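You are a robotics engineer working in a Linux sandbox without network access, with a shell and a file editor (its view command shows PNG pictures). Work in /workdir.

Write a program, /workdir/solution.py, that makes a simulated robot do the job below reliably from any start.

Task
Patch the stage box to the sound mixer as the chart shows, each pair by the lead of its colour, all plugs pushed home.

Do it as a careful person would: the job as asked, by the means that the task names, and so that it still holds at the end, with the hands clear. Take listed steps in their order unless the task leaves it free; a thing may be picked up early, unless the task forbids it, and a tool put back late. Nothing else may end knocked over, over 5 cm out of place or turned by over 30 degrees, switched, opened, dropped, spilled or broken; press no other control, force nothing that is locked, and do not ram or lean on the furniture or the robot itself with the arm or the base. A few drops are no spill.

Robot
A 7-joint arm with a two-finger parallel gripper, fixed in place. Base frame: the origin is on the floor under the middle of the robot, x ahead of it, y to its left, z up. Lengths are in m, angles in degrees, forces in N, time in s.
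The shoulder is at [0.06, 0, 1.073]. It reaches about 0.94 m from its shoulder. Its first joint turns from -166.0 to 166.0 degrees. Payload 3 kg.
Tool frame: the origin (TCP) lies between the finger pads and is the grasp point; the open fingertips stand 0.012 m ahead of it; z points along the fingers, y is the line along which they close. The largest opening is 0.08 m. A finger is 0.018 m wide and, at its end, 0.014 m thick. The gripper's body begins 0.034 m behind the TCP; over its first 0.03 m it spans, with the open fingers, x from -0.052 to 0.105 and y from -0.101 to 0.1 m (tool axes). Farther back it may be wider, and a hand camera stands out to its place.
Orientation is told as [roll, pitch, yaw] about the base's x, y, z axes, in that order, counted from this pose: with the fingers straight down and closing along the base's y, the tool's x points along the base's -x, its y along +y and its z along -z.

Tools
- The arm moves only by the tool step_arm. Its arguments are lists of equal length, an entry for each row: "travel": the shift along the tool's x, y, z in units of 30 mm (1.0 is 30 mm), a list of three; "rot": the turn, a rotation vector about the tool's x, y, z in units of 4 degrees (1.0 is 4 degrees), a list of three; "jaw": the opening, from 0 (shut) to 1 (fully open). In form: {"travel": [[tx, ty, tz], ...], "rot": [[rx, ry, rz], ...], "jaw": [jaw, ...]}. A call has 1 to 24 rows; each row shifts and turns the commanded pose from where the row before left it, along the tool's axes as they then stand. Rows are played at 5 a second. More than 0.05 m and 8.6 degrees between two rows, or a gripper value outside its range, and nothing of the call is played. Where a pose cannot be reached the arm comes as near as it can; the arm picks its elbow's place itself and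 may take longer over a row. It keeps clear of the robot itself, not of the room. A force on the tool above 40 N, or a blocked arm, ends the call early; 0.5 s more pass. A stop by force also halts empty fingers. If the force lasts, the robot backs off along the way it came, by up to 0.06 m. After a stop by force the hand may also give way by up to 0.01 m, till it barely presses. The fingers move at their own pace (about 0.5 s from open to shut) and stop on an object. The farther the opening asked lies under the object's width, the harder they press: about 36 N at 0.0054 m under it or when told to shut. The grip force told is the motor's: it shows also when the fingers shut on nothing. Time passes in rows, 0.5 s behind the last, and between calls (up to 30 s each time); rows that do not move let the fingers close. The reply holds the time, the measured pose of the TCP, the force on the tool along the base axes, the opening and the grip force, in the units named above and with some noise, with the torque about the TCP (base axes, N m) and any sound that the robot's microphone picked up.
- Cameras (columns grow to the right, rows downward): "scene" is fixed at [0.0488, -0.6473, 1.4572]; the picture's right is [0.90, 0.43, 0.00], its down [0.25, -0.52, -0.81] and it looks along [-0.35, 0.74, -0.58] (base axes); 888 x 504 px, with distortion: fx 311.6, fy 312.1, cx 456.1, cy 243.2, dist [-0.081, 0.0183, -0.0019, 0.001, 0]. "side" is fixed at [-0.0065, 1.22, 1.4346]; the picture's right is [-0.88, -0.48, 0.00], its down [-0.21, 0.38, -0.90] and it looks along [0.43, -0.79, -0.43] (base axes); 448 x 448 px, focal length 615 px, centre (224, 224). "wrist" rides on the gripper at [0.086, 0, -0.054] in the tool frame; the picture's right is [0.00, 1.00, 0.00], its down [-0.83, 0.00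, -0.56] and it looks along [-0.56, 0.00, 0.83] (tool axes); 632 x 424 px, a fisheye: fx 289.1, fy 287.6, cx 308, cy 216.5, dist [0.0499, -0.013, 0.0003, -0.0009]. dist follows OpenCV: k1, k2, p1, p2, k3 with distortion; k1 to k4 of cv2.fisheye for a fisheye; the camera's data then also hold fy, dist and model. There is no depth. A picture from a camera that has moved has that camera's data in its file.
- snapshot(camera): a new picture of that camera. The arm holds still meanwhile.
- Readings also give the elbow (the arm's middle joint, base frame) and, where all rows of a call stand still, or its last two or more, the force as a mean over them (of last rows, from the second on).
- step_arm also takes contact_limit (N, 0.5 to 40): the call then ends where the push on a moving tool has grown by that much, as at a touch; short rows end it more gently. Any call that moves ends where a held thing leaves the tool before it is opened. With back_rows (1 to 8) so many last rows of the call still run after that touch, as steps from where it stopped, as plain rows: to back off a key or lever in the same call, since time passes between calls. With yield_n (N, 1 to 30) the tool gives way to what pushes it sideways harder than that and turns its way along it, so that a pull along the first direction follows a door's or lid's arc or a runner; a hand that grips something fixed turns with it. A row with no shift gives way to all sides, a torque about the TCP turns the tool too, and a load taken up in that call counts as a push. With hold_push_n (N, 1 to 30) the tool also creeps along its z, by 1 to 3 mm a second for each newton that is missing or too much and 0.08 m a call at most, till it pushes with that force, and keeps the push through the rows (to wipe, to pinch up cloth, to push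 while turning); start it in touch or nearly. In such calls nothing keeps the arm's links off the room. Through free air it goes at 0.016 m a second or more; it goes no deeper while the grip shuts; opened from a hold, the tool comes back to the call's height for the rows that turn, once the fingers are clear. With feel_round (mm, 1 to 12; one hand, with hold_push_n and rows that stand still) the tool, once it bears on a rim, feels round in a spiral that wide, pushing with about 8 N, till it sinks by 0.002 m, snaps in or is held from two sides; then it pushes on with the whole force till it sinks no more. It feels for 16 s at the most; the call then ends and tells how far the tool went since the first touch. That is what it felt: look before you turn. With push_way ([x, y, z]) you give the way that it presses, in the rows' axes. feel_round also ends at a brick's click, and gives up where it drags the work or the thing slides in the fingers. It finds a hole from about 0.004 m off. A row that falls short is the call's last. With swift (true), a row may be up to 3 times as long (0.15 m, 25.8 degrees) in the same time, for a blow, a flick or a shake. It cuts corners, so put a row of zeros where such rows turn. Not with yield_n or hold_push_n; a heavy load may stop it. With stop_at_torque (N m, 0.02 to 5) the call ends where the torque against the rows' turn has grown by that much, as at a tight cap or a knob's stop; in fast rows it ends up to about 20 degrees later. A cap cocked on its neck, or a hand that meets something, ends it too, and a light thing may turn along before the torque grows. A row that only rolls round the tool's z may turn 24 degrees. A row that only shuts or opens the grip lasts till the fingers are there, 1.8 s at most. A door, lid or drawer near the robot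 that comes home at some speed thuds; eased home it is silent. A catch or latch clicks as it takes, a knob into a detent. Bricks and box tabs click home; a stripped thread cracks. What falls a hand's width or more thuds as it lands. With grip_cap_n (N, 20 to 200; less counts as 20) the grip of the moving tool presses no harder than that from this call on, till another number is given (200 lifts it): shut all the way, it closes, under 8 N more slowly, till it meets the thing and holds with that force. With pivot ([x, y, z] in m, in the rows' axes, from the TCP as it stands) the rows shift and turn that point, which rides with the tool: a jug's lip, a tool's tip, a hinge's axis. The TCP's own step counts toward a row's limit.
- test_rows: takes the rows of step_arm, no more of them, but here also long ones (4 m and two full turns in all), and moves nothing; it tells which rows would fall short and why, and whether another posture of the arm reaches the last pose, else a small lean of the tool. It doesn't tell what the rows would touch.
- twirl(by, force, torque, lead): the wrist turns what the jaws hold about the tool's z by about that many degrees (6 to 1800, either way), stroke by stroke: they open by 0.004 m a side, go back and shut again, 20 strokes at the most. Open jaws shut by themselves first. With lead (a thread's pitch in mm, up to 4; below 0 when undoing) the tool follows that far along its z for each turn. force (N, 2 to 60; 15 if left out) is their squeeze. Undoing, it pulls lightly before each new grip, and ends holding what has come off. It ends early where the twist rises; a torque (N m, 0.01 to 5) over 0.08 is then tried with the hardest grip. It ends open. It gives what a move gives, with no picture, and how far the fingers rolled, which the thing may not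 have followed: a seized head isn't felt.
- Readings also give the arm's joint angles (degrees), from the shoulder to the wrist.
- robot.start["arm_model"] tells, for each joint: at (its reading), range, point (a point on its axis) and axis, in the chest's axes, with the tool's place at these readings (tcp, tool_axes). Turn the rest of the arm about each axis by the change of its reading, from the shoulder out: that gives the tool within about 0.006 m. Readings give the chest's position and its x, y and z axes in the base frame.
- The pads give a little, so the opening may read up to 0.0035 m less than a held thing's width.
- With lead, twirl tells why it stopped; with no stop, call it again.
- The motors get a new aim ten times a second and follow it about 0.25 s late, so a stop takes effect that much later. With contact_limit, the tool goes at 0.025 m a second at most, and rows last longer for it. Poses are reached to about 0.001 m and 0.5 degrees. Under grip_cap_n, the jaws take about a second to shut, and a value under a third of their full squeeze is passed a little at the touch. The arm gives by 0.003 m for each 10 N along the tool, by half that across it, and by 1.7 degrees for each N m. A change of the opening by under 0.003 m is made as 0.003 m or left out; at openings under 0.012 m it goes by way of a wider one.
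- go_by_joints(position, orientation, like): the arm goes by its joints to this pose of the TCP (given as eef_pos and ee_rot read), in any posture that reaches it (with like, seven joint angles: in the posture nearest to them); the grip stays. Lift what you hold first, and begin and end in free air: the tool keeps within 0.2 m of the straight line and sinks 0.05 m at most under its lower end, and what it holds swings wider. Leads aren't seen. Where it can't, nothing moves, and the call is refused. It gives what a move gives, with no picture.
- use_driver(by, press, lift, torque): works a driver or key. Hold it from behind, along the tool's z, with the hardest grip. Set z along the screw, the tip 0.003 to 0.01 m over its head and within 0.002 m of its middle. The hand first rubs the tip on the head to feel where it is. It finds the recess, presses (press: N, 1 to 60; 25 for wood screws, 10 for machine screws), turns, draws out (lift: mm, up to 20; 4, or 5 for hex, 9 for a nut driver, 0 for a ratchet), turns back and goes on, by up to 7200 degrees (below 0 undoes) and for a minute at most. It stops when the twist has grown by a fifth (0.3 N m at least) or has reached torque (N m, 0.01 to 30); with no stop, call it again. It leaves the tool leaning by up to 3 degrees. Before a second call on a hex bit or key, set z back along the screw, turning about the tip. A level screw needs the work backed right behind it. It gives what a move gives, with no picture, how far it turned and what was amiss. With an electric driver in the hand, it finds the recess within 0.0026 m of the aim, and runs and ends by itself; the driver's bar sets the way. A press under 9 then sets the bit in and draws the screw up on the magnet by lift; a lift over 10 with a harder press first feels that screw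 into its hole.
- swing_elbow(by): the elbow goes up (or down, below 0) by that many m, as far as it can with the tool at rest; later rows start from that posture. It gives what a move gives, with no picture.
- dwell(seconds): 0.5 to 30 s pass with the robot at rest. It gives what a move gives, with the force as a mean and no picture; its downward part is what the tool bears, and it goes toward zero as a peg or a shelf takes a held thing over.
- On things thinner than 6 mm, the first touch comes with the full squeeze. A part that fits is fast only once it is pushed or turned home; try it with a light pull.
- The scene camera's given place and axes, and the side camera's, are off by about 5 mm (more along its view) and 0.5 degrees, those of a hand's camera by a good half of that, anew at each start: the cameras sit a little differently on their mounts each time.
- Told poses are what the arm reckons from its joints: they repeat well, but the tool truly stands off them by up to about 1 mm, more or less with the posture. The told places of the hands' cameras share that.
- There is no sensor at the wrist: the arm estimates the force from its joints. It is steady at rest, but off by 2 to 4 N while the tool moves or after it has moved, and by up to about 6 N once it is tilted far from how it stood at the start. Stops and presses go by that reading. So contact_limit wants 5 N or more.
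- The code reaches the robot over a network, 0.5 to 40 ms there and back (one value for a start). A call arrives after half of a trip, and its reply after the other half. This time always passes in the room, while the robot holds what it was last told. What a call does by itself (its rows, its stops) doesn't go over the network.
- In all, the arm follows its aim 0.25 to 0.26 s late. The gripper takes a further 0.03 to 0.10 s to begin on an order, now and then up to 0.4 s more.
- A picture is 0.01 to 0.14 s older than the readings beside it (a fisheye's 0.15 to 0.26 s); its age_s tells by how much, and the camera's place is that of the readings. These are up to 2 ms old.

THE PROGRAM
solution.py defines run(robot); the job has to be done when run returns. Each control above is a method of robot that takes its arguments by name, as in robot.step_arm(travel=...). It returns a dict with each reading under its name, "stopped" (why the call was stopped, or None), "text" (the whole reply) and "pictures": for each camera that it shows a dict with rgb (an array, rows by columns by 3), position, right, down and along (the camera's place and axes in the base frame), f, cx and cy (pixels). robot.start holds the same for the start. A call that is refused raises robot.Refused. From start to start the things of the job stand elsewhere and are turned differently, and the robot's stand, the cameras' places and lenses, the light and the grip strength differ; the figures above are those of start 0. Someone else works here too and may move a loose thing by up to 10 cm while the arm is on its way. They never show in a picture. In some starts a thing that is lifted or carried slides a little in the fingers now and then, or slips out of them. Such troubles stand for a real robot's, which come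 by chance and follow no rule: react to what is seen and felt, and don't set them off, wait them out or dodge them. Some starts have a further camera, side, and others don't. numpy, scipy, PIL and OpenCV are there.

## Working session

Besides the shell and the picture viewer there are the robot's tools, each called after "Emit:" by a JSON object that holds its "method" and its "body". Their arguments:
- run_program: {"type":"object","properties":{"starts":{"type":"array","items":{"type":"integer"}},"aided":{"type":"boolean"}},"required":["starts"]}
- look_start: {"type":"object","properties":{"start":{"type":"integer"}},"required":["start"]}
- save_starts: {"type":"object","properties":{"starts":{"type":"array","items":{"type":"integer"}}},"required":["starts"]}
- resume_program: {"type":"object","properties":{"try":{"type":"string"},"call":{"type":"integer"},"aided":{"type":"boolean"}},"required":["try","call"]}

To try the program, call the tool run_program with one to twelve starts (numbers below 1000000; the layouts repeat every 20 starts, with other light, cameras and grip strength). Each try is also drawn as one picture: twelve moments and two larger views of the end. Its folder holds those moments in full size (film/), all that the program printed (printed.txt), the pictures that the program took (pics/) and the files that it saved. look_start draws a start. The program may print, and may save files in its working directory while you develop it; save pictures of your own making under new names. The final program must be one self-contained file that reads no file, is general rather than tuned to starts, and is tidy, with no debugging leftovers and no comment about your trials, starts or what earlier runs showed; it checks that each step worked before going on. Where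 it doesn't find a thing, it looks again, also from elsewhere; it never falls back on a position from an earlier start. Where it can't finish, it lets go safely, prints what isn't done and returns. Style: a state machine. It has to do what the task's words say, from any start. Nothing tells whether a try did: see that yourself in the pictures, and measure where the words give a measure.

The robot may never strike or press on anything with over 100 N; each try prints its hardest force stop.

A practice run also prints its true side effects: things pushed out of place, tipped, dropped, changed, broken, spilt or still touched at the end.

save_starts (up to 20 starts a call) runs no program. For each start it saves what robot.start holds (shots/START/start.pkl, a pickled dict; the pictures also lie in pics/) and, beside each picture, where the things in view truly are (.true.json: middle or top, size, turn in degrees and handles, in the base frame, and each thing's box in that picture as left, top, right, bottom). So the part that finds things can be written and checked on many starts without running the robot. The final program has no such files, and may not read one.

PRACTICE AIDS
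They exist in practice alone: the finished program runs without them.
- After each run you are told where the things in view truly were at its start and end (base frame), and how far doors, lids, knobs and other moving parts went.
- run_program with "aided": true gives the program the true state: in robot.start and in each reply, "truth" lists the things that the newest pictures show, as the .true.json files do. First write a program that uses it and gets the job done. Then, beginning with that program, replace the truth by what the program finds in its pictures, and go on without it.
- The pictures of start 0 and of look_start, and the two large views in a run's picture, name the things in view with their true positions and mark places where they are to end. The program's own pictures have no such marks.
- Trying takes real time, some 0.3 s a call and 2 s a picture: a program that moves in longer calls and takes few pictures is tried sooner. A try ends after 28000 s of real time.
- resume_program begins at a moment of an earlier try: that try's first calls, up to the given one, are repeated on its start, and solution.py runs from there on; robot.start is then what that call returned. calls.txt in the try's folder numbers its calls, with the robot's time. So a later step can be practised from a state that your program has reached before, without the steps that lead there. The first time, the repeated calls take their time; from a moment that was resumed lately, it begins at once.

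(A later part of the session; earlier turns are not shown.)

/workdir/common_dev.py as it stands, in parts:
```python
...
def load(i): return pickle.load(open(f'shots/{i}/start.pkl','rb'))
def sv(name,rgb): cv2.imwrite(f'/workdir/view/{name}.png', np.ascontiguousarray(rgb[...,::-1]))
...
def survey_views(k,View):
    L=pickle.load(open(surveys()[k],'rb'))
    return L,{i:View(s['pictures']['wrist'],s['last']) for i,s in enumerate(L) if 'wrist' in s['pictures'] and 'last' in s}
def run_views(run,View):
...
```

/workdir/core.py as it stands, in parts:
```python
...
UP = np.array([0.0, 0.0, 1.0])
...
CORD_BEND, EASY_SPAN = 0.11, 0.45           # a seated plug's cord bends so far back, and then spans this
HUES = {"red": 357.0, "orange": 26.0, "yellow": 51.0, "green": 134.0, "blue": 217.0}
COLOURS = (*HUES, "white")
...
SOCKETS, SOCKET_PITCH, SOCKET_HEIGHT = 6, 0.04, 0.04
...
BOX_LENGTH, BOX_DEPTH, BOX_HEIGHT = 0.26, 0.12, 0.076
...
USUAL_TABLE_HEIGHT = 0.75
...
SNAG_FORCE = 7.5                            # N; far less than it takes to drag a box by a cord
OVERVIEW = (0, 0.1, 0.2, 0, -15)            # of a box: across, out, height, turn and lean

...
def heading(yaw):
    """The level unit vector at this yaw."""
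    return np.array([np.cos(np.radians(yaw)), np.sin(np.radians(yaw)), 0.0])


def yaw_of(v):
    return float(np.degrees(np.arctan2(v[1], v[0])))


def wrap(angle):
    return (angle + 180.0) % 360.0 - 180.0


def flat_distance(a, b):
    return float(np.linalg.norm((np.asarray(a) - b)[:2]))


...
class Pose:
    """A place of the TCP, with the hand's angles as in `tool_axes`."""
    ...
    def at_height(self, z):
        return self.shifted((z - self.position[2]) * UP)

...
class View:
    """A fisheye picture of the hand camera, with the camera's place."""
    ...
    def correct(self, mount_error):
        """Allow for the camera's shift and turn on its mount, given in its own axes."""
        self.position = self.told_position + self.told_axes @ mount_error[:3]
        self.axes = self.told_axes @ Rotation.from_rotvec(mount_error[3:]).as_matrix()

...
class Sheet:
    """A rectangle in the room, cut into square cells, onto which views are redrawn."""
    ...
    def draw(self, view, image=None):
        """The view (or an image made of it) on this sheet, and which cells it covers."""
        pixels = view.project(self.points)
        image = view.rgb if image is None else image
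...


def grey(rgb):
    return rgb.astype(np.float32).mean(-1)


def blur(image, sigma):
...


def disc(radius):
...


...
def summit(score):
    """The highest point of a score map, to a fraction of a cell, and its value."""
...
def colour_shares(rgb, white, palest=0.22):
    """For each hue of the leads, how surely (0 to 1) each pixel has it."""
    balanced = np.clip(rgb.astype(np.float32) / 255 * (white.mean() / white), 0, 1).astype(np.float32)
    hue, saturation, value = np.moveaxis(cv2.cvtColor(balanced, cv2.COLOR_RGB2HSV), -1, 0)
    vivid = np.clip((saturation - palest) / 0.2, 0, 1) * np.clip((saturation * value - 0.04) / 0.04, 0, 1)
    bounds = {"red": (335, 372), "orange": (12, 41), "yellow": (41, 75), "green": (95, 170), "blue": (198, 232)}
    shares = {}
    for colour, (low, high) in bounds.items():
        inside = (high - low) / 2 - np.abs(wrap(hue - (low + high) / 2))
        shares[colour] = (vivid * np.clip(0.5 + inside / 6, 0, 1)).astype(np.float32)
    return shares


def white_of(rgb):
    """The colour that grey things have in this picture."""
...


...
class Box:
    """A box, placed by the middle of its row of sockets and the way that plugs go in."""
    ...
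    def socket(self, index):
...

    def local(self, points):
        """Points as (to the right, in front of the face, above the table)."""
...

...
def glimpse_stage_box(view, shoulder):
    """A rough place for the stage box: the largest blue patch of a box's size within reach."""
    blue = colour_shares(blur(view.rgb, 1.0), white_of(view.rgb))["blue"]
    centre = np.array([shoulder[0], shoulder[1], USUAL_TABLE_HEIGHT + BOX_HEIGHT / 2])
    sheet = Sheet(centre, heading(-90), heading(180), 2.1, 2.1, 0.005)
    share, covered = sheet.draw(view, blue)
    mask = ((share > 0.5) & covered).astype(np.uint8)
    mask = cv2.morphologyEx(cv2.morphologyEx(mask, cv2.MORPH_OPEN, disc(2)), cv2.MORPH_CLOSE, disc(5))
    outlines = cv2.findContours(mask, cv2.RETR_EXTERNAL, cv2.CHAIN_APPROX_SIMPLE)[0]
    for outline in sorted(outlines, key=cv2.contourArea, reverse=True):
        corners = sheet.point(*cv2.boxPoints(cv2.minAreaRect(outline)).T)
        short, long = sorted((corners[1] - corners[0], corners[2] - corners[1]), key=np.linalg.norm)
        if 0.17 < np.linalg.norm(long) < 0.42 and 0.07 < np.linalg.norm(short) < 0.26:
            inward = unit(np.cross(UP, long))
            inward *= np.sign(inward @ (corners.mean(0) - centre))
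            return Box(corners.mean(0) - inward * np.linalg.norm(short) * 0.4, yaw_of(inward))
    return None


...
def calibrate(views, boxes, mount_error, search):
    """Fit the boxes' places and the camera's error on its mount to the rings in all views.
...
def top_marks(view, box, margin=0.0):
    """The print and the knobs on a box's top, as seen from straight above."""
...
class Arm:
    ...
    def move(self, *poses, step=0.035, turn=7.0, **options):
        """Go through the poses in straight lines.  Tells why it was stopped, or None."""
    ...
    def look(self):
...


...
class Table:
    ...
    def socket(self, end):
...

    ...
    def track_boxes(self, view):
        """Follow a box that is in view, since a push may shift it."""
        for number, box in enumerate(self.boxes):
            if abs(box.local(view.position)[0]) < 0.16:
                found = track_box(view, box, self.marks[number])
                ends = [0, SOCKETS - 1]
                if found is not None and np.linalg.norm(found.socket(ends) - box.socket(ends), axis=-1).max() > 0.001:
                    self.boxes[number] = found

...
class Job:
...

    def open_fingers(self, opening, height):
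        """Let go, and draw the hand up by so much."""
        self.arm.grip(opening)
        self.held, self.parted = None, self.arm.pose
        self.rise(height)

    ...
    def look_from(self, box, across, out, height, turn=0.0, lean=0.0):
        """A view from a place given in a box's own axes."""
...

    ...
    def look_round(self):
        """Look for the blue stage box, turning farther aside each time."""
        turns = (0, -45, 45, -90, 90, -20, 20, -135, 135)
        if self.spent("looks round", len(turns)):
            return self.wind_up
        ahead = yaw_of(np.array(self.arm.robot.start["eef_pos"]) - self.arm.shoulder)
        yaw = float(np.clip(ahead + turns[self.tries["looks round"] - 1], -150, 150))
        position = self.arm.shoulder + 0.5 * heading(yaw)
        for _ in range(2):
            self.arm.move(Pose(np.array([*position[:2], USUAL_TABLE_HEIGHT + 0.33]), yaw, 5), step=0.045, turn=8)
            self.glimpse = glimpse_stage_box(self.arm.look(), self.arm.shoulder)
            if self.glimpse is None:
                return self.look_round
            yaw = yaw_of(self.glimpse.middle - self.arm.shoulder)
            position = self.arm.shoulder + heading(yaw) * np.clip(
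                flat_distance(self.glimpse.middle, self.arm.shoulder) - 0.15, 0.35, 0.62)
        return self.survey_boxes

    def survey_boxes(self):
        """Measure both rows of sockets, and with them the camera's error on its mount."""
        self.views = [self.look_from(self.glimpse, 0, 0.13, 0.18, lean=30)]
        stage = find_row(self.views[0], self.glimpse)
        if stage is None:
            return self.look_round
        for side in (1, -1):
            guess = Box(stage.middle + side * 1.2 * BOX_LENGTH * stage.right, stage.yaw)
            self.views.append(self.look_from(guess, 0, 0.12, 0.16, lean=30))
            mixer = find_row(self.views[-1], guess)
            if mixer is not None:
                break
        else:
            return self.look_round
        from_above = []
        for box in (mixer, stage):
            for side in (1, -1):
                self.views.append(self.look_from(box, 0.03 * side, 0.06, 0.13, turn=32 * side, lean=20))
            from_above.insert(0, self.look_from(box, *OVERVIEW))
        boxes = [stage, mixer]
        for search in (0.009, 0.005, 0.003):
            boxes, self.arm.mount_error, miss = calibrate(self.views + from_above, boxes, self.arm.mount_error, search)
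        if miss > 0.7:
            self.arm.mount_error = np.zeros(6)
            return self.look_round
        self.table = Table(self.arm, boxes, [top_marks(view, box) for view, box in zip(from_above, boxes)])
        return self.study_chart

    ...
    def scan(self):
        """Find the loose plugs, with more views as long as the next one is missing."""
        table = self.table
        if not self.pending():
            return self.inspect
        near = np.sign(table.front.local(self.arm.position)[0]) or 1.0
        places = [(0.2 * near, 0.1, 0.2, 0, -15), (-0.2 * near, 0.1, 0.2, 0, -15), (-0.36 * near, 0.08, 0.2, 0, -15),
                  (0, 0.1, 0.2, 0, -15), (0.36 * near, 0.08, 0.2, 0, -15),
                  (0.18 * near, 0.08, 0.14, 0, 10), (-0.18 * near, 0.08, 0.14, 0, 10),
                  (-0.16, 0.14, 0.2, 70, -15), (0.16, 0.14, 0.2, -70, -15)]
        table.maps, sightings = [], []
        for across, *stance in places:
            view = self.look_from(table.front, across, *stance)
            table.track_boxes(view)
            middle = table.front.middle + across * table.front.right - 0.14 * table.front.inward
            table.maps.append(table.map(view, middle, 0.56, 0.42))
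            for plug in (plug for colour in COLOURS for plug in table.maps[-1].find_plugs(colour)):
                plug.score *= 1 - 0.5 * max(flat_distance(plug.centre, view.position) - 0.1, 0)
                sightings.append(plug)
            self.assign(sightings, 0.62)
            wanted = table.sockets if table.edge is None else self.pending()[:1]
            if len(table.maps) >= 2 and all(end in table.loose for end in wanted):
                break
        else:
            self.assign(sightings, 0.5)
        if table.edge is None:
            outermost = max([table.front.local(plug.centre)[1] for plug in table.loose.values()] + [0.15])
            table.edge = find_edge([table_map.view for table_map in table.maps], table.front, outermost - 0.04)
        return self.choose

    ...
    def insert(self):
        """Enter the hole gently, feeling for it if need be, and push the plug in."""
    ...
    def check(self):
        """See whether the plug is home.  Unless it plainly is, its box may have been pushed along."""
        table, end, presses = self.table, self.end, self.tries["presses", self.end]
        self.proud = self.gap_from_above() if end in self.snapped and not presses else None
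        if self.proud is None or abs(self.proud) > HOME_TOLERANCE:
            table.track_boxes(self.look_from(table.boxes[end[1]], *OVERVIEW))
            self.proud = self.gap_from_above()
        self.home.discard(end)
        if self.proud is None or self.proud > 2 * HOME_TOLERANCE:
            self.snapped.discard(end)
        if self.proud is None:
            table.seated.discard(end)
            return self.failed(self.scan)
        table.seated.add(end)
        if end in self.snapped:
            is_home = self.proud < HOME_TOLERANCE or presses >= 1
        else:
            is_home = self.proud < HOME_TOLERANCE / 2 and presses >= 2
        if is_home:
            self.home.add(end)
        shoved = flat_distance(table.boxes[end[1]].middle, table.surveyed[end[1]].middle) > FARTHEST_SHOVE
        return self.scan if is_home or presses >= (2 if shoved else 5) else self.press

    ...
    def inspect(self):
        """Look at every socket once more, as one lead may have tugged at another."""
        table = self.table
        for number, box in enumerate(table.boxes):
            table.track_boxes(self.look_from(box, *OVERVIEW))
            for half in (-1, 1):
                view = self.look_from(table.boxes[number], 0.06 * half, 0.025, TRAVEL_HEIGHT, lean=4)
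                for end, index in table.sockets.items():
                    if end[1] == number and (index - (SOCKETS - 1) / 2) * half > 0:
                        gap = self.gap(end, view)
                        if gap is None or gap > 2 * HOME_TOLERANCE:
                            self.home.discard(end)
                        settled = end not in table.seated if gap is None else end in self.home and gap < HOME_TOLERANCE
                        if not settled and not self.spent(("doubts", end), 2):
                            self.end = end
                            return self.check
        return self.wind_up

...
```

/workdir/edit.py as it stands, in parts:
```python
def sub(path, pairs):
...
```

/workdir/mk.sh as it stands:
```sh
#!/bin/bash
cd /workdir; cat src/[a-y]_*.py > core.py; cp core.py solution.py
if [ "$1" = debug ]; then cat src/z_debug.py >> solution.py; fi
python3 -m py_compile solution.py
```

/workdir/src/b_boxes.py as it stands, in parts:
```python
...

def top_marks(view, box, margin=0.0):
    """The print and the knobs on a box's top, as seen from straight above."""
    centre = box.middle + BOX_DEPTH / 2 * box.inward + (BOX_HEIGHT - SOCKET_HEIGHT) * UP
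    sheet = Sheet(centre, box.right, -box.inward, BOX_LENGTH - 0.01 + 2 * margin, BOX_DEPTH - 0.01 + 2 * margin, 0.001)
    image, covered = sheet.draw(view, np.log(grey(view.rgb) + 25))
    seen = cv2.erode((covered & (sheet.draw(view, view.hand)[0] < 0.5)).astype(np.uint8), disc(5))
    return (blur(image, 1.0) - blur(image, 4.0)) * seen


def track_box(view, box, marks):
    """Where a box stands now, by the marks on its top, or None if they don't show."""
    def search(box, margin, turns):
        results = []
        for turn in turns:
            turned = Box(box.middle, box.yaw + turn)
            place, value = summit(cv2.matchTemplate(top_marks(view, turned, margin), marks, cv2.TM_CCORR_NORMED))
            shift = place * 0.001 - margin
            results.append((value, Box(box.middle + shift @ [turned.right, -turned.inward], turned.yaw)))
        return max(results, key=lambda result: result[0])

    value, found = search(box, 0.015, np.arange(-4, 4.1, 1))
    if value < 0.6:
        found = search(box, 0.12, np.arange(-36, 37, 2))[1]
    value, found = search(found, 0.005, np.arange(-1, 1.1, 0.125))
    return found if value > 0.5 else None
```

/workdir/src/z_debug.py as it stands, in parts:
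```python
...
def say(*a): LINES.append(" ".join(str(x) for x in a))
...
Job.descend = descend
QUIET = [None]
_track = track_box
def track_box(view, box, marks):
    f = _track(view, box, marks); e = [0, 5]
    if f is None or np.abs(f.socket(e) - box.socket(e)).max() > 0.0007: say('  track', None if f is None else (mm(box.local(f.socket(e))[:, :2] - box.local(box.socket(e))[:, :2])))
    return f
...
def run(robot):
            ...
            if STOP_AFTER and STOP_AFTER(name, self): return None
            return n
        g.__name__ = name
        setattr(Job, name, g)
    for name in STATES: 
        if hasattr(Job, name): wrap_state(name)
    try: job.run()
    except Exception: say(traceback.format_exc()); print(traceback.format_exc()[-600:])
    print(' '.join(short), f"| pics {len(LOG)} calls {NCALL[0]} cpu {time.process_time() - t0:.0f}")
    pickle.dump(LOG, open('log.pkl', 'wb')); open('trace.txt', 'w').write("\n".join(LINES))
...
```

View /workdir/view/a.png

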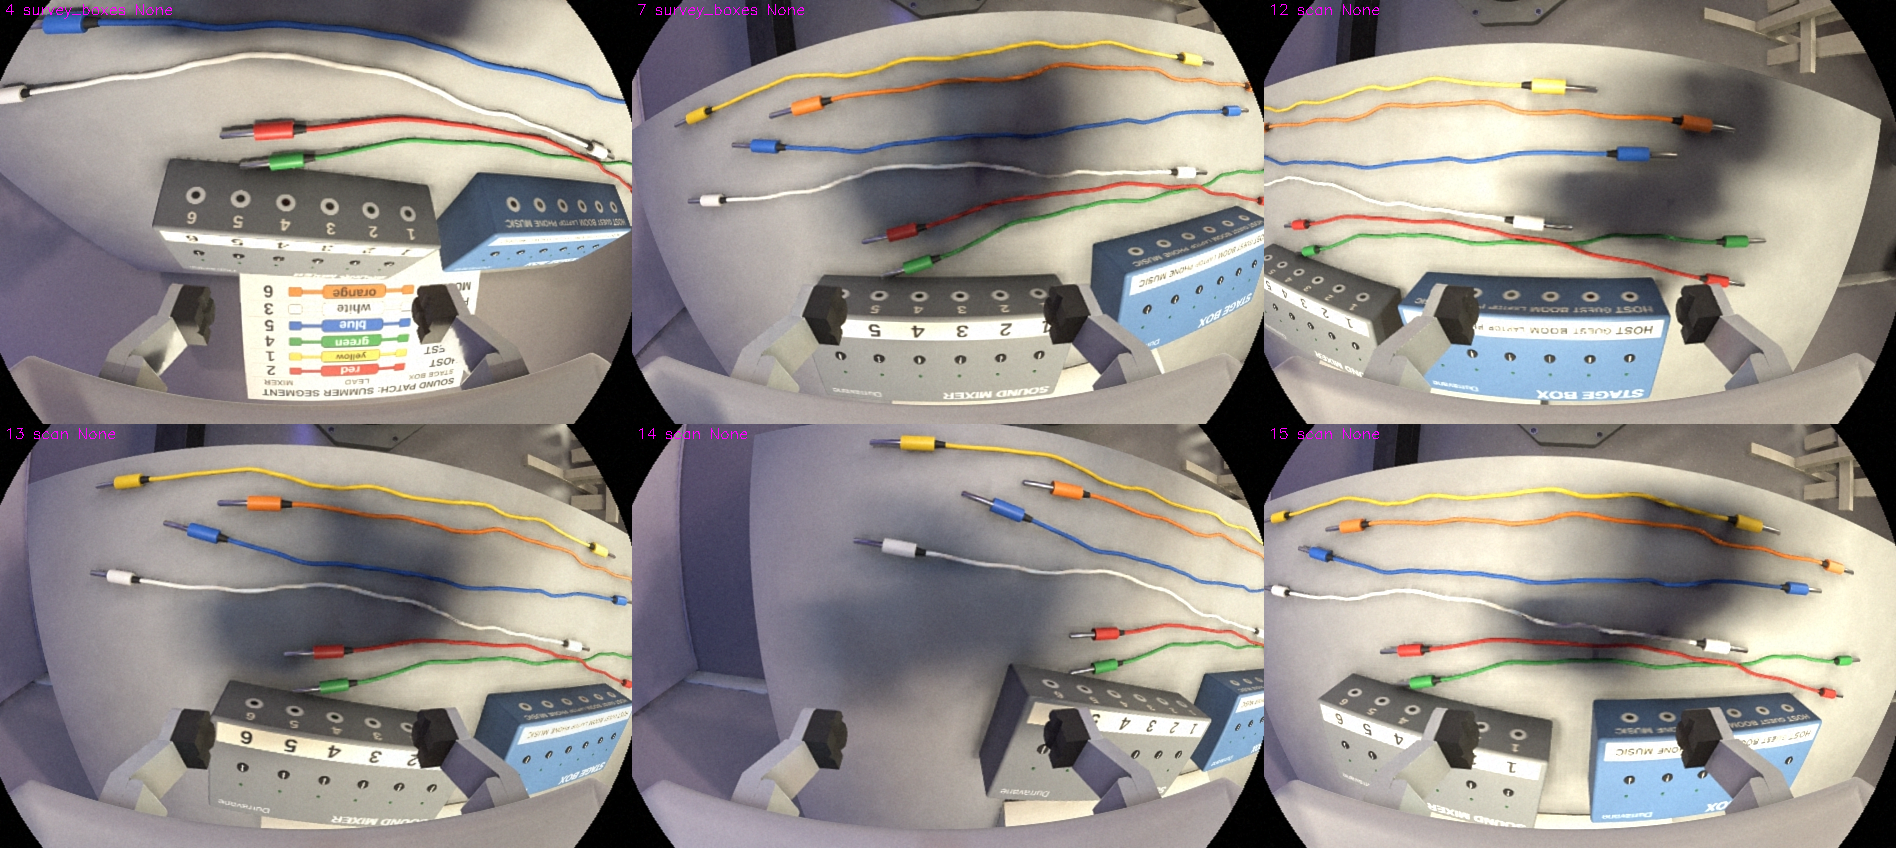

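```bash
cd /workdir
ls runs | tr '\n' ' '; grep -c "hole \[0.0, 0.0, 0.0\]" runs/*/trace.txt | grep -v ":0"; grep -A0 -B1 "^put_back" runs/0[12][0-9]*/trace.txt | grep held | cut -c1-160
cat > t27.py <<'E'
from common_dev import *
from core import *
import sys,time
for run in sys.argv[1:]:
    L,V=run_views(run,View)
    idx=[i for i in range(1,len(L)) if L[i]['state']=='survey_boxes']
    last=idx[-1]; boxes=[Box(*b) for b in L[last]['table']['boxes']]
    mount=L[last+1]['mount']
    def view(i):
        v=V[i]; v.correct(mount); return v
    marks=[top_marks(view(last),boxes[0]),top_marks(view(last-3),boxes[1])]
    out=[]
    for i in range(last+1,len(L)):
        if L[i]['state'] not in('scan',): continue
        v=view(i)
        for n,b in enumerate(boxes):
            x=b.local(v.position)[0]
            if abs(x)<0.16:
                best=None
                for turn in (-2,-1,0,1,2):
                    s=cv2.matchTemplate(top_marks(v,Box(b.middle,b.yaw+turn),0.05),marks[n],cv2.TM_CCORR_NORMED)
                    r=(s[35:65,40:61].max(),max(s[35:65,:21].max(),s[35:65,80:].max()))
                    if best is None or r[0]>best[0]: best=r
                out.append((n,abs(x),*best))
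        if len(out)>24: break
    out=np.array(out)
    for n in (0,1):
        for lo,hi in((0,.1),(.1,.2)):
            o=out[(out[:,0]==n)&(out[:,1]>=lo)&(out[:,1]<hi)]
            if len(o): print(run,n,lo,len(o),'true %.2f..%.2f off %.2f..%.2f margin %.2f'%(o[:,2].min(),o[:,2].max(),o[:,3].min(),o[:,3].max(),(o[:,2]-o[:,3]).min()))
E
python3 t27.py 030_start75 030_start60 030_start62 025_start47 025_start53 025_start54
```

```text
002_start0 003_start0 004_start0 004_start1 004_start2 004_start3 004_start4 004_start5 004_start6 004_start7 004_start8 004_start9 005_start10 005_start13 005_start14 005_start15 005_start17 005_start18 005_start19 005_start3 005_start4 005_start6 005_start7 005_start8 006_start0 007_start3 008_start3 009_start3 010_start0 010_start2 010_start3 010_start4 011_start0 011_start3 012_start0 012_start2 012_start3 012_start4 013_start21 013_start25 013_start26 013_start27 013_start28 013_start29 013_start30 013_start31 014_start32 014_start33 014_start34 014_start35 014_start36 014_start37 014_start38 014_start39 015_start27 016_start35 017_start35 018_start35 019_start35 020_start35 021_start35 022_start34 023_start35 024_start27 025_start47 025_start53 025_start54 025_start55 026_start55 027_start55 028_start55 029_start55 030_start60 030_start62 030_start74 030_start75 runs/025_start55/trace.txt:7
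runs/030_start75/trace.txt:1
runs/010_start0/trace.txt-  call929 t1170 {} F[2.6, -0.4, 0.2] op0.0 rot[-0.4, -3.6, -101.8] heard=None stop=stopped in row 5: the held thing left the tool; the
runs/012_start0/trace.txt-  held [-1.5, 0.2, 12.3] [-0.9974 -0.0054  0.0712] hole [-0.7, 40.0, 0.0]
runs/012_start4/trace.txt-  held [-2.2, -0.8, 12.2] [-0.9997 -0.0029  0.0242] hole [-27.3, 29.0, 0.2]
runs/025_start55/trace.txt-  held [-0.7, 0.2, 9.2] [-0.9968 -0.0041  0.0793] hole [-274.5, 374.6, 0.3]
runs/025_start55/trace.txt-  held [-0.8, -0.1, 10.2] [-0.9963 -0.0046  0.0854] hole [-334.7, 425.9, 0.2]
runs/029_start55/trace.txt-  call265 t440 {'contact_limit': 7.5} F[0.1, 0.1, -1.2] op0.0132 rot[0.0, -24.0, 52.5] heard=None stop=stopped in row 1: the held thi
030_start75 0 0 12 true 0.76..0.79 off 0.72..0.75 margin 0.03
030_start75 1 0 12 true 0.74..0.78 off 0.78..0.82 margin -0.06
030_start75 1 0.1 1 true 0.50..0.50 off 0.53..0.53 margin -0.03
030_start60 0 0 13 true 0.70..0.74 off 0.75..0.77 margin -0.05
030_start60 1 0 12 true 0.75..0.77 off 0.71..0.74 margin 0.02
030_start62 0 0 13 true 0.77..0.79 off 0.63..0.65 margin 0.13
030_start62 1 0 12 true 0.72..0.76 off 0.71..0.77 margin -0.00
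025_start47 0 0 12 true 0.71..0.76 off 0.69..0.72 margin 0.03
025_start47 1 0 13 true 0.77..0.80 off 0.72..0.76 margin 0.03
025_start53 0 0 13 true 0.73..0.75 off 0.67..0.69 margin 0.05
025_start53 1 0 12 true 0.76..0.79 off 0.70..0.73 margin 0.04
025_start54 0 0 13 true 0.73..0.76 off 0.65..0.67 margin 0.08
025_start54 1 0 12 true 0.74..0.76 off 0.68..0.70 margin 0.06
```

```bash
cd /workdir; cp -r src src_bak_030; cat edit.py; cat > e1.py <<'E'
from edit import sub
sub('src/b_boxes.py',[(("def top_marks(",None),'''def top_marks(view, box, margin=0.0):
    """The outline, the print and the knobs of a box's top as seen from straight above, and which cells show."""
    centre = box.middle + BOX_DEPTH / 2 * box.inward + (BOX_HEIGHT - SOCKET_HEIGHT) * UP
    sheet = Sheet(centre, box.right, -box.inward, BOX_LENGTH + 2 * margin, BOX_DEPTH - 0.01 + 2 * margin, 0.001)
    image, covered = sheet.draw(view, np.log(grey(view.rgb) + 25))
    seen = cv2.erode((covered & (sheet.draw(view, view.hand)[0] < 0.5)).astype(np.float32), disc(5))
    return np.tanh((blur(image, 1.0) - blur(image, 4.0)) / 0.15) * seen, seen


def match_marks(marks, known):
    """How alike two sets of marks are at each shift, by the cells that show in both."""
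    def total(image, kernel):
        return np.maximum(cv2.matchTemplate(image, kernel, cv2.TM_CCORR), 1e-3)

    (image, seen), (pattern, shown) = marks, known
    score = total(image, pattern) / np.sqrt(total(image ** 2, shown) * total(seen, pattern ** 2))
    return score * (total(seen, shown) > 0.4 * shown.sum())


def track_box(view, box, marks):
    """Where a box stands now, by the marks on its top, or None if they don't show.

    The search spans more than a socket's pitch, as the knobs look alike and only the best match is the true one.
    """
    def search(box, margin, turns):
        results = []
        for turn in turns:
            turned = Box(box.middle, box.yaw + turn)
            place, value = summit(match_marks(top_marks(view, turned, margin), marks))
            shift = place * 0.001 - margin
            results.append((value, Box(box.middle + shift @ [turned.right, -turned.inward], turned.yaw)))
        return max(results, key=lambda result: result[0])[1]

    for margin, most in ((0.05, 3), (0.12, 36)):
        found = search(box, margin, np.arange(-most, most + 1, 1.5))
        found = search(found, 0.005, np.arange(-1, 1.1, 0.125))
        if match_marks(top_marks(view, found), marks).item() > 0.7:
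            return found
    return None


''')])
E
PYTHONPATH=. python3 e1.py; ./mk.sh debug; sed -i 's/s=cv2.matchTemplate(top_marks(v,Box(b.middle,b.yaw+turn),0.05),marks\[n\],cv2.TM_CCORR_NORMED)/s=match_marks(top_marks(v,Box(b.middle,b.yaw+turn),0.05),marks[n])/' t27.py; time python3 t27.py 030_start75 030_start60 030_start62 025_start47 025_start53 025_start54
```

```text
def sub(path, pairs):
    s=open(path).read()
    for a,b in pairs:
        if isinstance(a,tuple):
            i=s.index(a[0]); j=s.index(a[1],i) if a[1] else len(s); s=s[:i]+b+s[j:]
        else:
            assert a in s,(path,a); s=s.replace(a,b)
    open(path,'w').write(s)
030_start75 0 0 12 true 0.87..0.92 off 0.81..0.86 margin 0.04
030_start75 1 0 12 true 0.90..0.94 off 0.80..0.84 margin 0.09
030_start75 1 0.1 1 true 0.89..0.89 off 0.74..0.74 margin 0.15
030_start60 0 0 13 true 0.92..0.94 off 0.76..0.78 margin 0.16
030_start60 1 0 12 true 0.92..0.95 off 0.75..0.77 margin 0.16
030_start62 0 0 13 true 0.93..0.95 off 0.68..0.70 margin 0.24
030_start62 1 0 12 true 0.88..0.94 off 0.70..0.75 margin 0.18
025_start47 0 0 12 true 0.92..0.95 off 0.70..0.72 margin 0.22
025_start47 1 0 13 true 0.91..0.94 off 0.74..0.76 margin 0.16
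025_start53 0 0 13 true 0.90..0.91 off 0.71..0.73 margin 0.17
025_start53 1 0 12 true 0.89..0.93 off 0.74..0.77 margin 0.13
025_start54 0 0 13 true 0.91..0.95 off 0.69..0.72 margin 0.22
025_start54 1 0 12 true 0.92..0.95 off 0.70..0.74 margin 0.20
real	0m26.856s
user	0m24.980s
sys	0m1.623s
```

```bash
cd /workdir; cat > t28.py <<'E'
from common_dev import *
from core import *
import sys
ims=[]
for run in sys.argv[1:]:
    L,V=run_views(run,View)
    idx=[i for i in range(1,len(L)) if L[i]['state']=='survey_boxes']
    last=idx[-1]; boxes=[Box(*b) for b in L[last]['table']['boxes']]
    mount=L[last+1]['mount']
    def view(i):
        v=V[i]; v.correct(mount); return v
    sc=[i for i in range(last+1,len(L)) if L[i]['state']=='scan'][:2]
    for n,i in ((0,last),(1,last-3)):
        ims.append(top_marks(view(i),boxes[n],0.015)[0])
        j=min(sc,key=lambda j:abs(boxes[n].local(view(j).position)[0]))
        ims.append(top_marks(view(j),boxes[n],0.015)[0])
sv('a',cv2.resize(sheet([np.clip(128+127*i,0,255).astype(np.uint8) for i in ims],4),None,fx=1.5,fy=1.5))
E
python3 t28.py 030_start75 030_start62 025_start53
```

```text
(no output)
```

View /workdir/view/a.png

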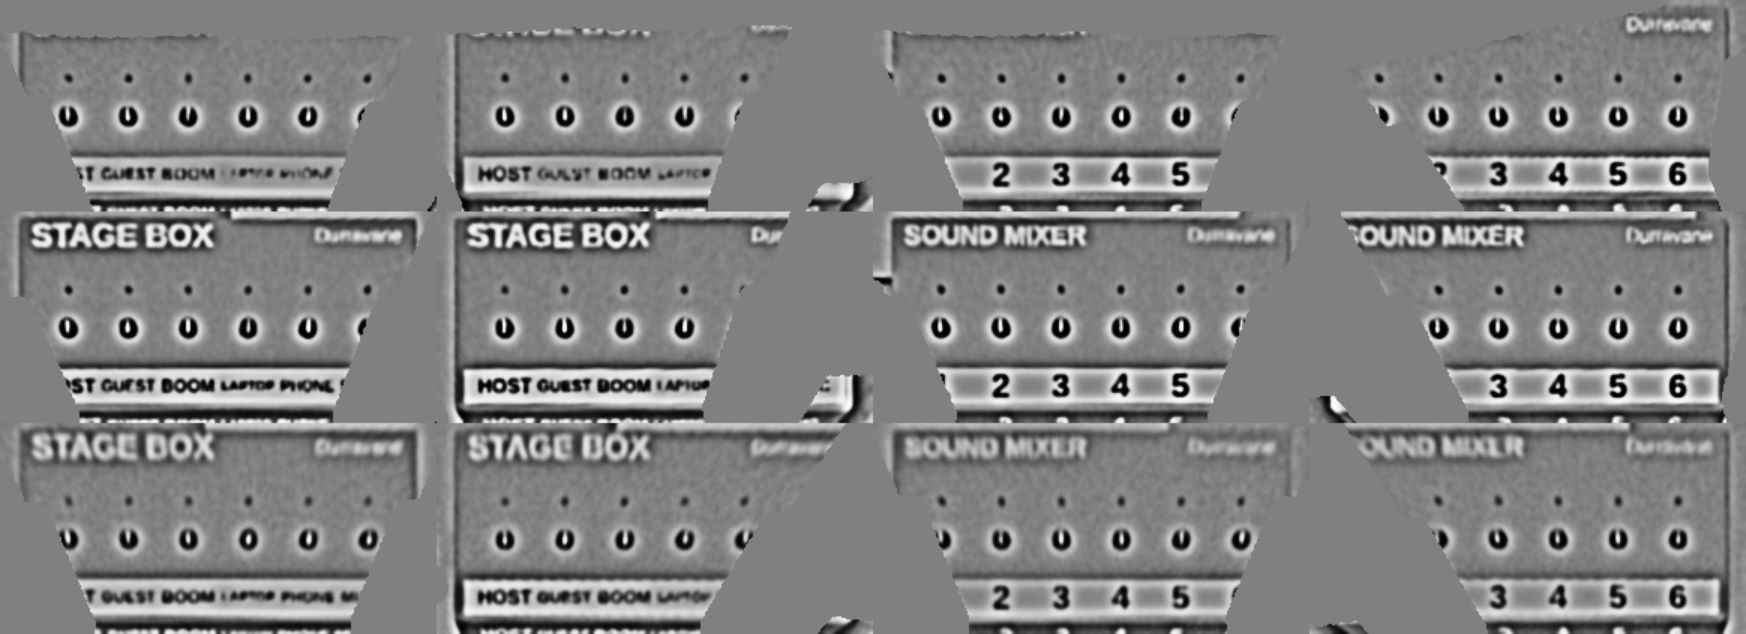

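```bash
cd /workdir; cat > t29.py <<'E'
from common_dev import *
from core import *
import sys
L,V=run_views('030_start74',View)
def hsv(v,x,y):
    w=white_of(v.rgb); b=np.clip(blur(v.rgb,2.0).astype(np.float32)/255*(w.mean()/w),0,1).astype(np.float32)
    return v.rgb[y,x], cv2.cvtColor(b,cv2.COLOR_RGB2HSV)[y,x].round(2)
print(white_of(V[2].rgb),white_of(V[4].rgb),white_of(V[6].rgb))
print('top',hsv(V[2],340,245),hsv(V[6],280,260),hsv(V[7],150,230)); print('face',hsv(V[2],340,175),hsv(V[6],250,205))
print('wall',hsv(V[4],80,200),hsv(V[4],150,100),hsv(V[4],250,380),hsv(V[2],30,250))
print('plugs',hsv(V[2],420,100),hsv(V[6],358,146),hsv(V[6],448,126),hsv(V[6],417,160),hsv(V[7],350,105),hsv(V[7],310,135),hsv(V[7],248,106))
E
python3 t29.py
```

```text
[203. 206. 214.] [161. 160. 180.] [200. 203. 211.]
top (array([174, 232, 255], dtype=uint8), array([191.42,   0.29,   0.97], dtype=float32)) (array([193, 245, 255], dtype=uint8), array([189.38,   0.24,   0.88], dtype=float32)) (array([174, 236, 255], dtype=uint8), array([189.29,   0.29,   0.98], dtype=float32))
face (array([ 71,  86, 115], dtype=uint8), array([214.06,   0.36,   0.45], dtype=float32)) (array([ 82, 101, 135], dtype=uint8), array([216.53,   0.39,   0.52], dtype=float32))
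wall (array([151, 143, 175], dtype=uint8), array([2.818e+02, 7.000e-02, 6.400e-01], dtype=float32)) (array([ 73,  72, 103], dtype=uint8), array([2.4161e+02, 2.2000e-01, 3.7000e-01], dtype=float32)) (array([112, 105, 140], dtype=uint8), array([2.5617e+02, 1.6000e-01, 5.0000e-01], dtype=float32)) (array([ 94,  94, 121], dtype=uint8), array([2.4615e+02, 2.0000e-01, 4.6000e-01], dtype=float32))
plugs (array([103, 153, 251], dtype=uint8), array([219.55,   0.59,   0.87], dtype=float32)) (array([123, 194, 255], dtype=uint8), array([206.94,   0.48,   0.94], dtype=float32)) (array([255, 255, 136], dtype=uint8), array([59.12,  0.52,  1.  ], dtype=float32)) (array([255, 240, 153], dtype=uint8), array([47.04,  0.46,  1.  ], dtype=float32)) (array([255, 255,  95], dtype=uint8), array([58.9 ,  0.68,  1.  ], dtype=float32)) (array([255, 253, 165], dtype=uint8), array([46.8 ,  0.47,  1.  ], dtype=float32)) (array([135, 200, 247], dtype=uint8), array([203.86,   0.4 ,   0.95], dtype=float32))
```

Emit:
{"method": "save_starts", "body": {"starts": [200,201,202,203,204,205,206,207,208,209,210,211,212,213,214,215,216,217,218,219]}}

```text
shots/200: start.pkl, pics/000_scene.true.json, pics/000_wrist.true.json, pics/000_side.true.json
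shots/201: start.pkl, pics/000_scene.true.json, pics/000_wrist.true.json, pics/000_side.true.json
shots/202: start.pkl, pics/000_scene.true.json, pics/000_wrist.true.json, pics/000_side.true.json
shots/203: start.pkl, pics/000_scene.true.json, pics/000_wrist.true.json, pics/000_side.true.json
shots/204: start.pkl, pics/000_scene.true.json, pics/000_wrist.true.json, pics/000_side.true.json
shots/205: start.pkl, pics/000_scene.true.json, pics/000_wrist.true.json, pics/000_side.true.json
shots/206: start.pkl, pics/000_scene.true.json, pics/000_wrist.true.json, pics/000_side.true.json
shots/207: start.pkl, pics/000_scene.true.json, pics/000_wrist.true.json, pics/000_side.true.json
shots/208: start.pkl, pics/000_scene.true.json, pics/000_wrist.true.json, pics/000_side.true.json
shots/209: start.pkl, pics/000_scene.true.json, pics/000_wrist.true.json, pics/000_side.true.json
shots/210: start.pkl, pics/000_scene.true.json, pics/000_wrist.true.json, pics/000_side.true.json
shots/211: start.pkl, pics/000_scene.true.json, pics/000_wrist.true.json, pics/000_side.true.json
shots/212: start.pkl, pics/000_scene.true.json, pics/000_wrist.true.json, pics/000_side.true.json
shots/213: start.pkl, pics/000_scene.true.json, pics/000_wrist.true.json, pics/000_side.true.json
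shots/214: start.pkl, pics/000_scene.true.json, pics/000_wrist.true.json, pics/000_side.true.json
shots/215: start.pkl, pics/000_scene.true.json, pics/000_wrist.true.json, pics/000_side.true.json
shots/216: start.pkl, pics/000_scene.true.json, pics/000_wrist.true.json, pics/000_side.true.json
shots/217: start.pkl, pics/000_scene.true.json, pics/000_wrist.true.json, pics/000_side.true.json
shots/218: start.pkl, pics/000_scene.true.json, pics/000_wrist.true.json, pics/000_side.true.json
shots/219: start.pkl, pics/000_scene.true.json, pics/000_wrist.true.json, pics/000_side.true.json
```

```bash
cd /workdir; python3 - <<'E'
from common_dev import *
ims=[]
for i in range(200,220):
    s=load(i); im=cv2.resize(s['pictures']['wrist']['rgb'],None,fx=.6,fy=.6,interpolation=cv2.INTER_AREA).copy(); cv2.putText(im,str(i),(4,14),0,.5,(255,0,255)); ims.append(im)
sv('a',sheet(ims,5))
E
```

```text
(no output)
```

View /workdir/view/a.png

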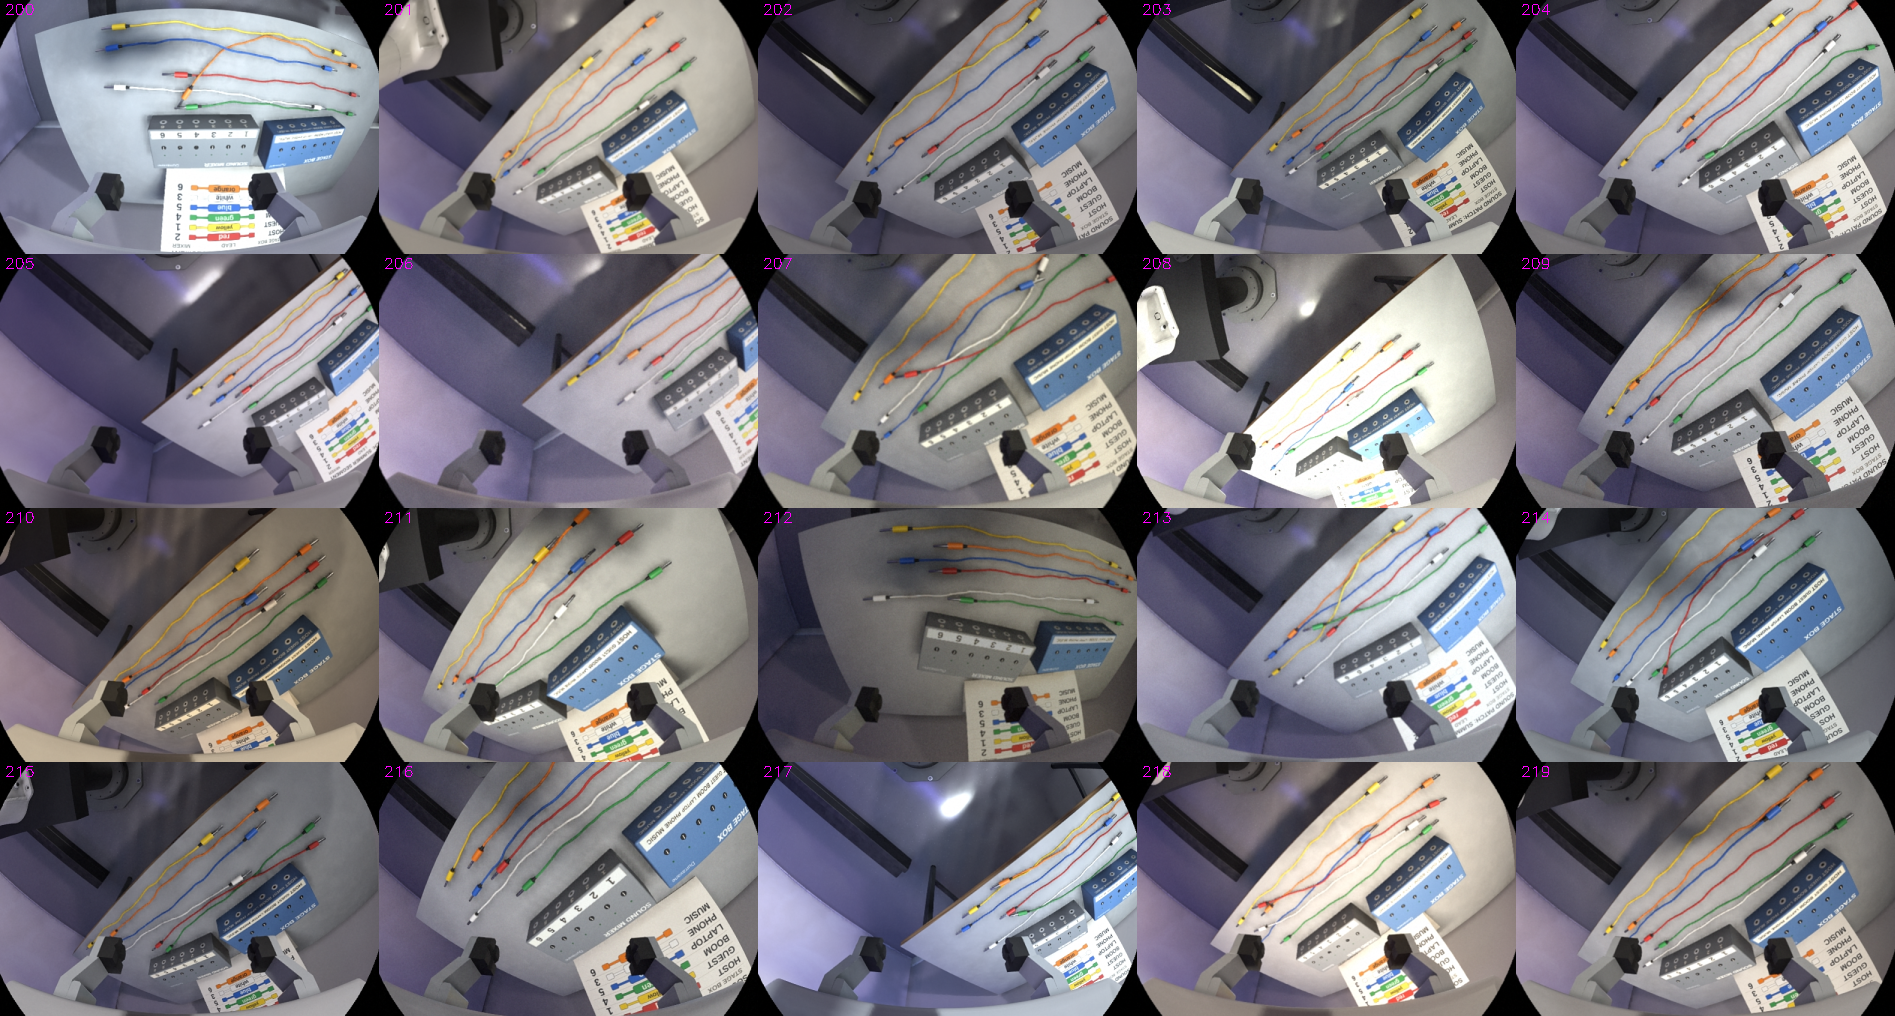

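```bash
cd /workdir; cat > e2.py <<'E'
from edit import sub
sub('src/a_head.py',[
('HUES = {"red": 357.0, "orange": 26.0, "yellow": 51.0, "green": 134.0, "blue": 217.0}','HUES = {"red": (335, 372), "orange": (12, 41), "yellow": (41, 75), "green": (95, 170), "blue": (182, 232)}'),
('''    bounds = {"red": (335, 372), "orange": (12, 41), "yellow": (41, 75), "green": (95, 170), "blue": (198, 232)}
''',''),
('in bounds.items()','in HUES.items()'),
('OVERVIEW = (0, 0.1, 0.2, 0, -15)            # of a box: across, out, height, turn and lean','OVERVIEW = (0.1, 0.2, 0, -15)               # the hand for a view from above: out, height, turn and lean'),
])
sub('src/b_boxes.py',[
('blue = colour_shares(blur(view.rgb, 1.0), white_of(view.rgb))["blue"]','blue = colour_shares(blur(view.rgb, 1.0), white_of(view.rgb), 0.1)["blue"]'),
('def match_marks(','''def known_marks(views, box):
    """The marks on a box's top, pieced together from several views."""
    marks, seen = np.sum([top_marks(view, box) for view in views], 0)
    return marks / np.maximum(seen, 1), np.minimum(seen, 1)


def match_marks('''),
])
sub('src/g_job.py',[
(('        position = self.arm.shoulder + 0.5 * heading(yaw)','        return self.survey_boxes'),'''        radius = 0.5
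        for _ in range(2):
            self.swing(yaw, radius)
            self.glimpse = glimpse_stage_box(self.arm.look(), self.arm.shoulder)
            if self.glimpse is None:
                return self.look_round
            yaw = yaw_of(self.glimpse.middle - self.arm.shoulder)
            radius = np.clip(flat_distance(self.glimpse.middle, self.arm.shoulder) - 0.15, 0.35, 0.62)
'''),
('    def open_fingers(','''    def swing(self, yaw, radius):
        """Take the hand round the shoulder, high over the table."""
        arm = self.arm
        now = yaw_of(arm.position - arm.shoulder)
        arc = [Pose(arm.shoulder + radius * heading(angle), angle, 5).at_height(USUAL_TABLE_HEIGHT + 0.33)
               for angle in np.linspace(now, yaw, int(abs(yaw - now) / 40) + 2)[1:]]
        arm.move(*arc, step=0.045, turn=8)

    def open_fingers('''),
('''            from_above.insert(0, self.look_from(box, *OVERVIEW))
''','''            from_above.insert(0, [self.look_from(box, across, *OVERVIEW) for across in (-0.05, 0.05)])
'''),
('''            boxes, self.arm.mount_error, miss = calibrate(self.views + from_above, boxes, self.arm.mount_error, search)
''','''            boxes, self.arm.mount_error, miss = calibrate(sum(from_above, self.views), boxes, self.arm.mount_error, search)
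'''),
('[top_marks(view, box) for view, box in zip(from_above, boxes)]','[known_marks(views, box) for views, box in zip(from_above, boxes)]'),
('table.boxes[end[1]], *OVERVIEW)','table.boxes[end[1]], 0, *OVERVIEW)'),
('table.track_boxes(self.look_from(box, *OVERVIEW))','table.track_boxes(self.look_from(box, 0, *OVERVIEW))'),
('''[(0.2 * near, 0.1, 0.2, 0, -15), (-0.2 * near, 0.1, 0.2, 0, -15), (-0.36 * near, 0.08, 0.2, 0, -15),
                  (0, 0.1, 0.2, 0, -15),''','''[(0.2 * near, *OVERVIEW), (-0.2 * near, *OVERVIEW), (-0.36 * near, 0.08, 0.2, 0, -15),
                  (0, *OVERVIEW),'''),
])
sub('src/f_room.py',[('if abs(box.local(view.position)[0]) < 0.16:','if abs(box.local(view.position)[0]) < 0.1:')])
sub('src/z_debug.py',[("    if f is None or np.abs(f.socket(e) - box.socket(e)).max() > 0.0007: say(","""    if f is not None:
        s = match_marks(top_marks(view, f, 0.05), marks); TR.append((s[45:56, 45:56].max(), max(s[45:56, :21].max(), s[45:56, 80:].max())))
    if f is None or np.abs(f.socket(e) - box.socket(e)).max() > 0.0007: say("""),
("QUIET = [None]\n","QUIET = [None]; TR = []\n"),
('''cpu {time.process_time() - t0:.0f}")''','''cpu {time.process_time() - t0:.0f}", 'track min %.2f margin %.2f' % (min(a for a, b in TR), min(a - b for a, b in TR)) if TR else '')'''),
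])
E
PYTHONPATH=. python3 e2.py; ./mk.sh debug; grep -n "OVERVIEW" src/*.py; cat > t30.py <<'E'
from common_dev import *
from core import *
import glob
for i in list(range(20))+list(range(200,220)):
    s=load(i); v=View(s['pictures']['wrist'],s); g=glimpse_stage_box(v,np.array([.06,0,1.073]))
    print(i,None if g is None else (g.middle[:2].round(2).tolist(),round(g.yaw)),end='; ')
print()
for d in sorted(glob.glob('runs/01[234]*')+glob.glob('runs/025*')+glob.glob('runs/030*')):
    L,V=run_views(d[5:],View); t=next((l['table'] for l in L[1:] if 'table' in l),None); o=[]
    for i in range(1,len(L)):
        if L[i]['state']!='look_round': break
        g=glimpse_stage_box(V[i],np.array([.06,0,1.073]))
        o.append(None if g is None else (round(flat_distance(g.middle,t['boxes'][0][0]),2),round(wrap(g.yaw-t['boxes'][0][1]))) if t else (g.middle[:2].round(2).tolist(),round(g.yaw)))
    print(d[5:],o)
E
python3 t30.py
```

```text
src/a_head.py:57:OVERVIEW = (0.1, 0.2, 0, -15)               # the hand for a view from above: out, height, turn and lean
src/g_job.py:136:            from_above.insert(0, [self.look_from(box, across, *OVERVIEW) for across in (-0.05, 0.05)])
src/g_job.py:182:        places = [(0.2 * near, *OVERVIEW), (-0.2 * near, *OVERVIEW), (-0.36 * near, 0.08, 0.2, 0, -15),
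src/g_job.py:183:                  (0, *OVERVIEW), (0.36 * near, 0.08, 0.2, 0, -15),
src/g_job.py:443:            table.track_boxes(self.look_from(table.boxes[end[1]], 0, *OVERVIEW))
src/g_job.py:487:            table.track_boxes(self.look_from(box, 0, *OVERVIEW))
0 ([0.71, 0.34], 5); 1 ([0.34, 0.63], 45); 2 ([0.54, 0.57], 135); 3 ([0.44, 0.64], 58); 4 ([0.35, 0.65], 41); 5 None; 6 ([0.54, 0.51], 137); 7 ([0.53, 0.58], 131); 8 ([0.97, 0.77], 43); 9 ([0.52, 0.64], 139); 10 ([0.4, 0.68], 51); 11 ([0.48, 0.54], 143); 12 ([0.63, 0.32], 0); 13 ([0.32, 0.7], 52); 14 ([0.47, 0.56], 144); 15 ([0.49, 0.59], 114); 16 ([0.3, 0.56], 49); 17 ([0.96, 0.83], 43); 18 ([0.57, 0.63], 135); 19 ([0.37, 0.63], 52); 200 ([0.63, 0.34], 5); 201 ([0.28, 0.58], 44); 202 ([0.38, 0.62], 46); 203 ([0.45, 0.65], 55); 204 ([0.35, 0.65], 42); 205 ([0.52, 0.57], 135); 206 None; 207 ([0.4, 0.65], 41); 208 ([0.94, 0.75], 43); 209 ([0.37, 0.67], 49); 210 ([0.39, 0.68], 55); 211 ([0.35, 0.55], 55); 212 ([0.63, 0.32], 0); 213 ([0.33, 0.7], 51); 214 ([0.32, 0.57], 50); 215 ([0.36, 0.64], 47); 216 ([0.32, 0.56], 49); 217 ([0.57, 0.62], 131); 218 ([0.41, 0.67], 50); 219 ([0.36, 0.66], 53); 
012_start0 [(0.01, 0), (0.01, 0)]
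012_start2 [(0.01, -1), (0.01, -1)]
012_start3 [(0.02, 0), (0.01, 1)]
012_start4 [(0.02, 0), (0.0, 1)]
013_start21 [(0.0, 0), (0.0, 0)]
013_start25 [(0.07, 5), (0.0, 1)]
013_start26 [(0.05, -73), (0.01, -1)]
013_start27 [None, None, (0.02, 1), (0.01, 0)]
013_start28 [(0.01, -1), (0.01, -1)]
013_start29 [(0.02, 0), (0.0, 0)]
013_start30 [(0.04, 0), (0.01, 0)]
013_start31 [(0.01, 0), (0.01, 0)]
014_start32 [(0.09, -1), (0.01, 1)]
014_start33 [(0.03, 1), (0.01, 2)]
014_start34 [(0.02, -4), (0.0, 1)]
014_start35 [(0.03, 0), (0.01, 1)]
014_start36 [(0.01, 0), (0.01, 0)]
014_start37 [(0.01, -1), (0.01, -1)]
014_start38 [(0.07, 0), (0.01, 0)]
014_start39 [(0.02, 1), (0.0, 0)]
025_start47 [(0.02, 0), (0.0, 0)]
025_start53 [None, None, (0.02, 1), (0.0, 1)]
025_start54 [(0.02, -1), (0.01, 1)]
025_start55 [(0.07, 1), (0.01, -1)]
030_start60 [(0.01, 0), (0.06, 1)]
030_start62 [(0.07, 6), (0.01, 0)]
030_start74 [([0.28, 0.58], 49), ([0.32, 0.58], 50), None, None, ([0.3, 0.52], 54), ([0.32, 0.57], 48), ([0.33, 0.57], 49), None, None, None]
030_start75 [(0.07, -74), (0.01, -2)]
```

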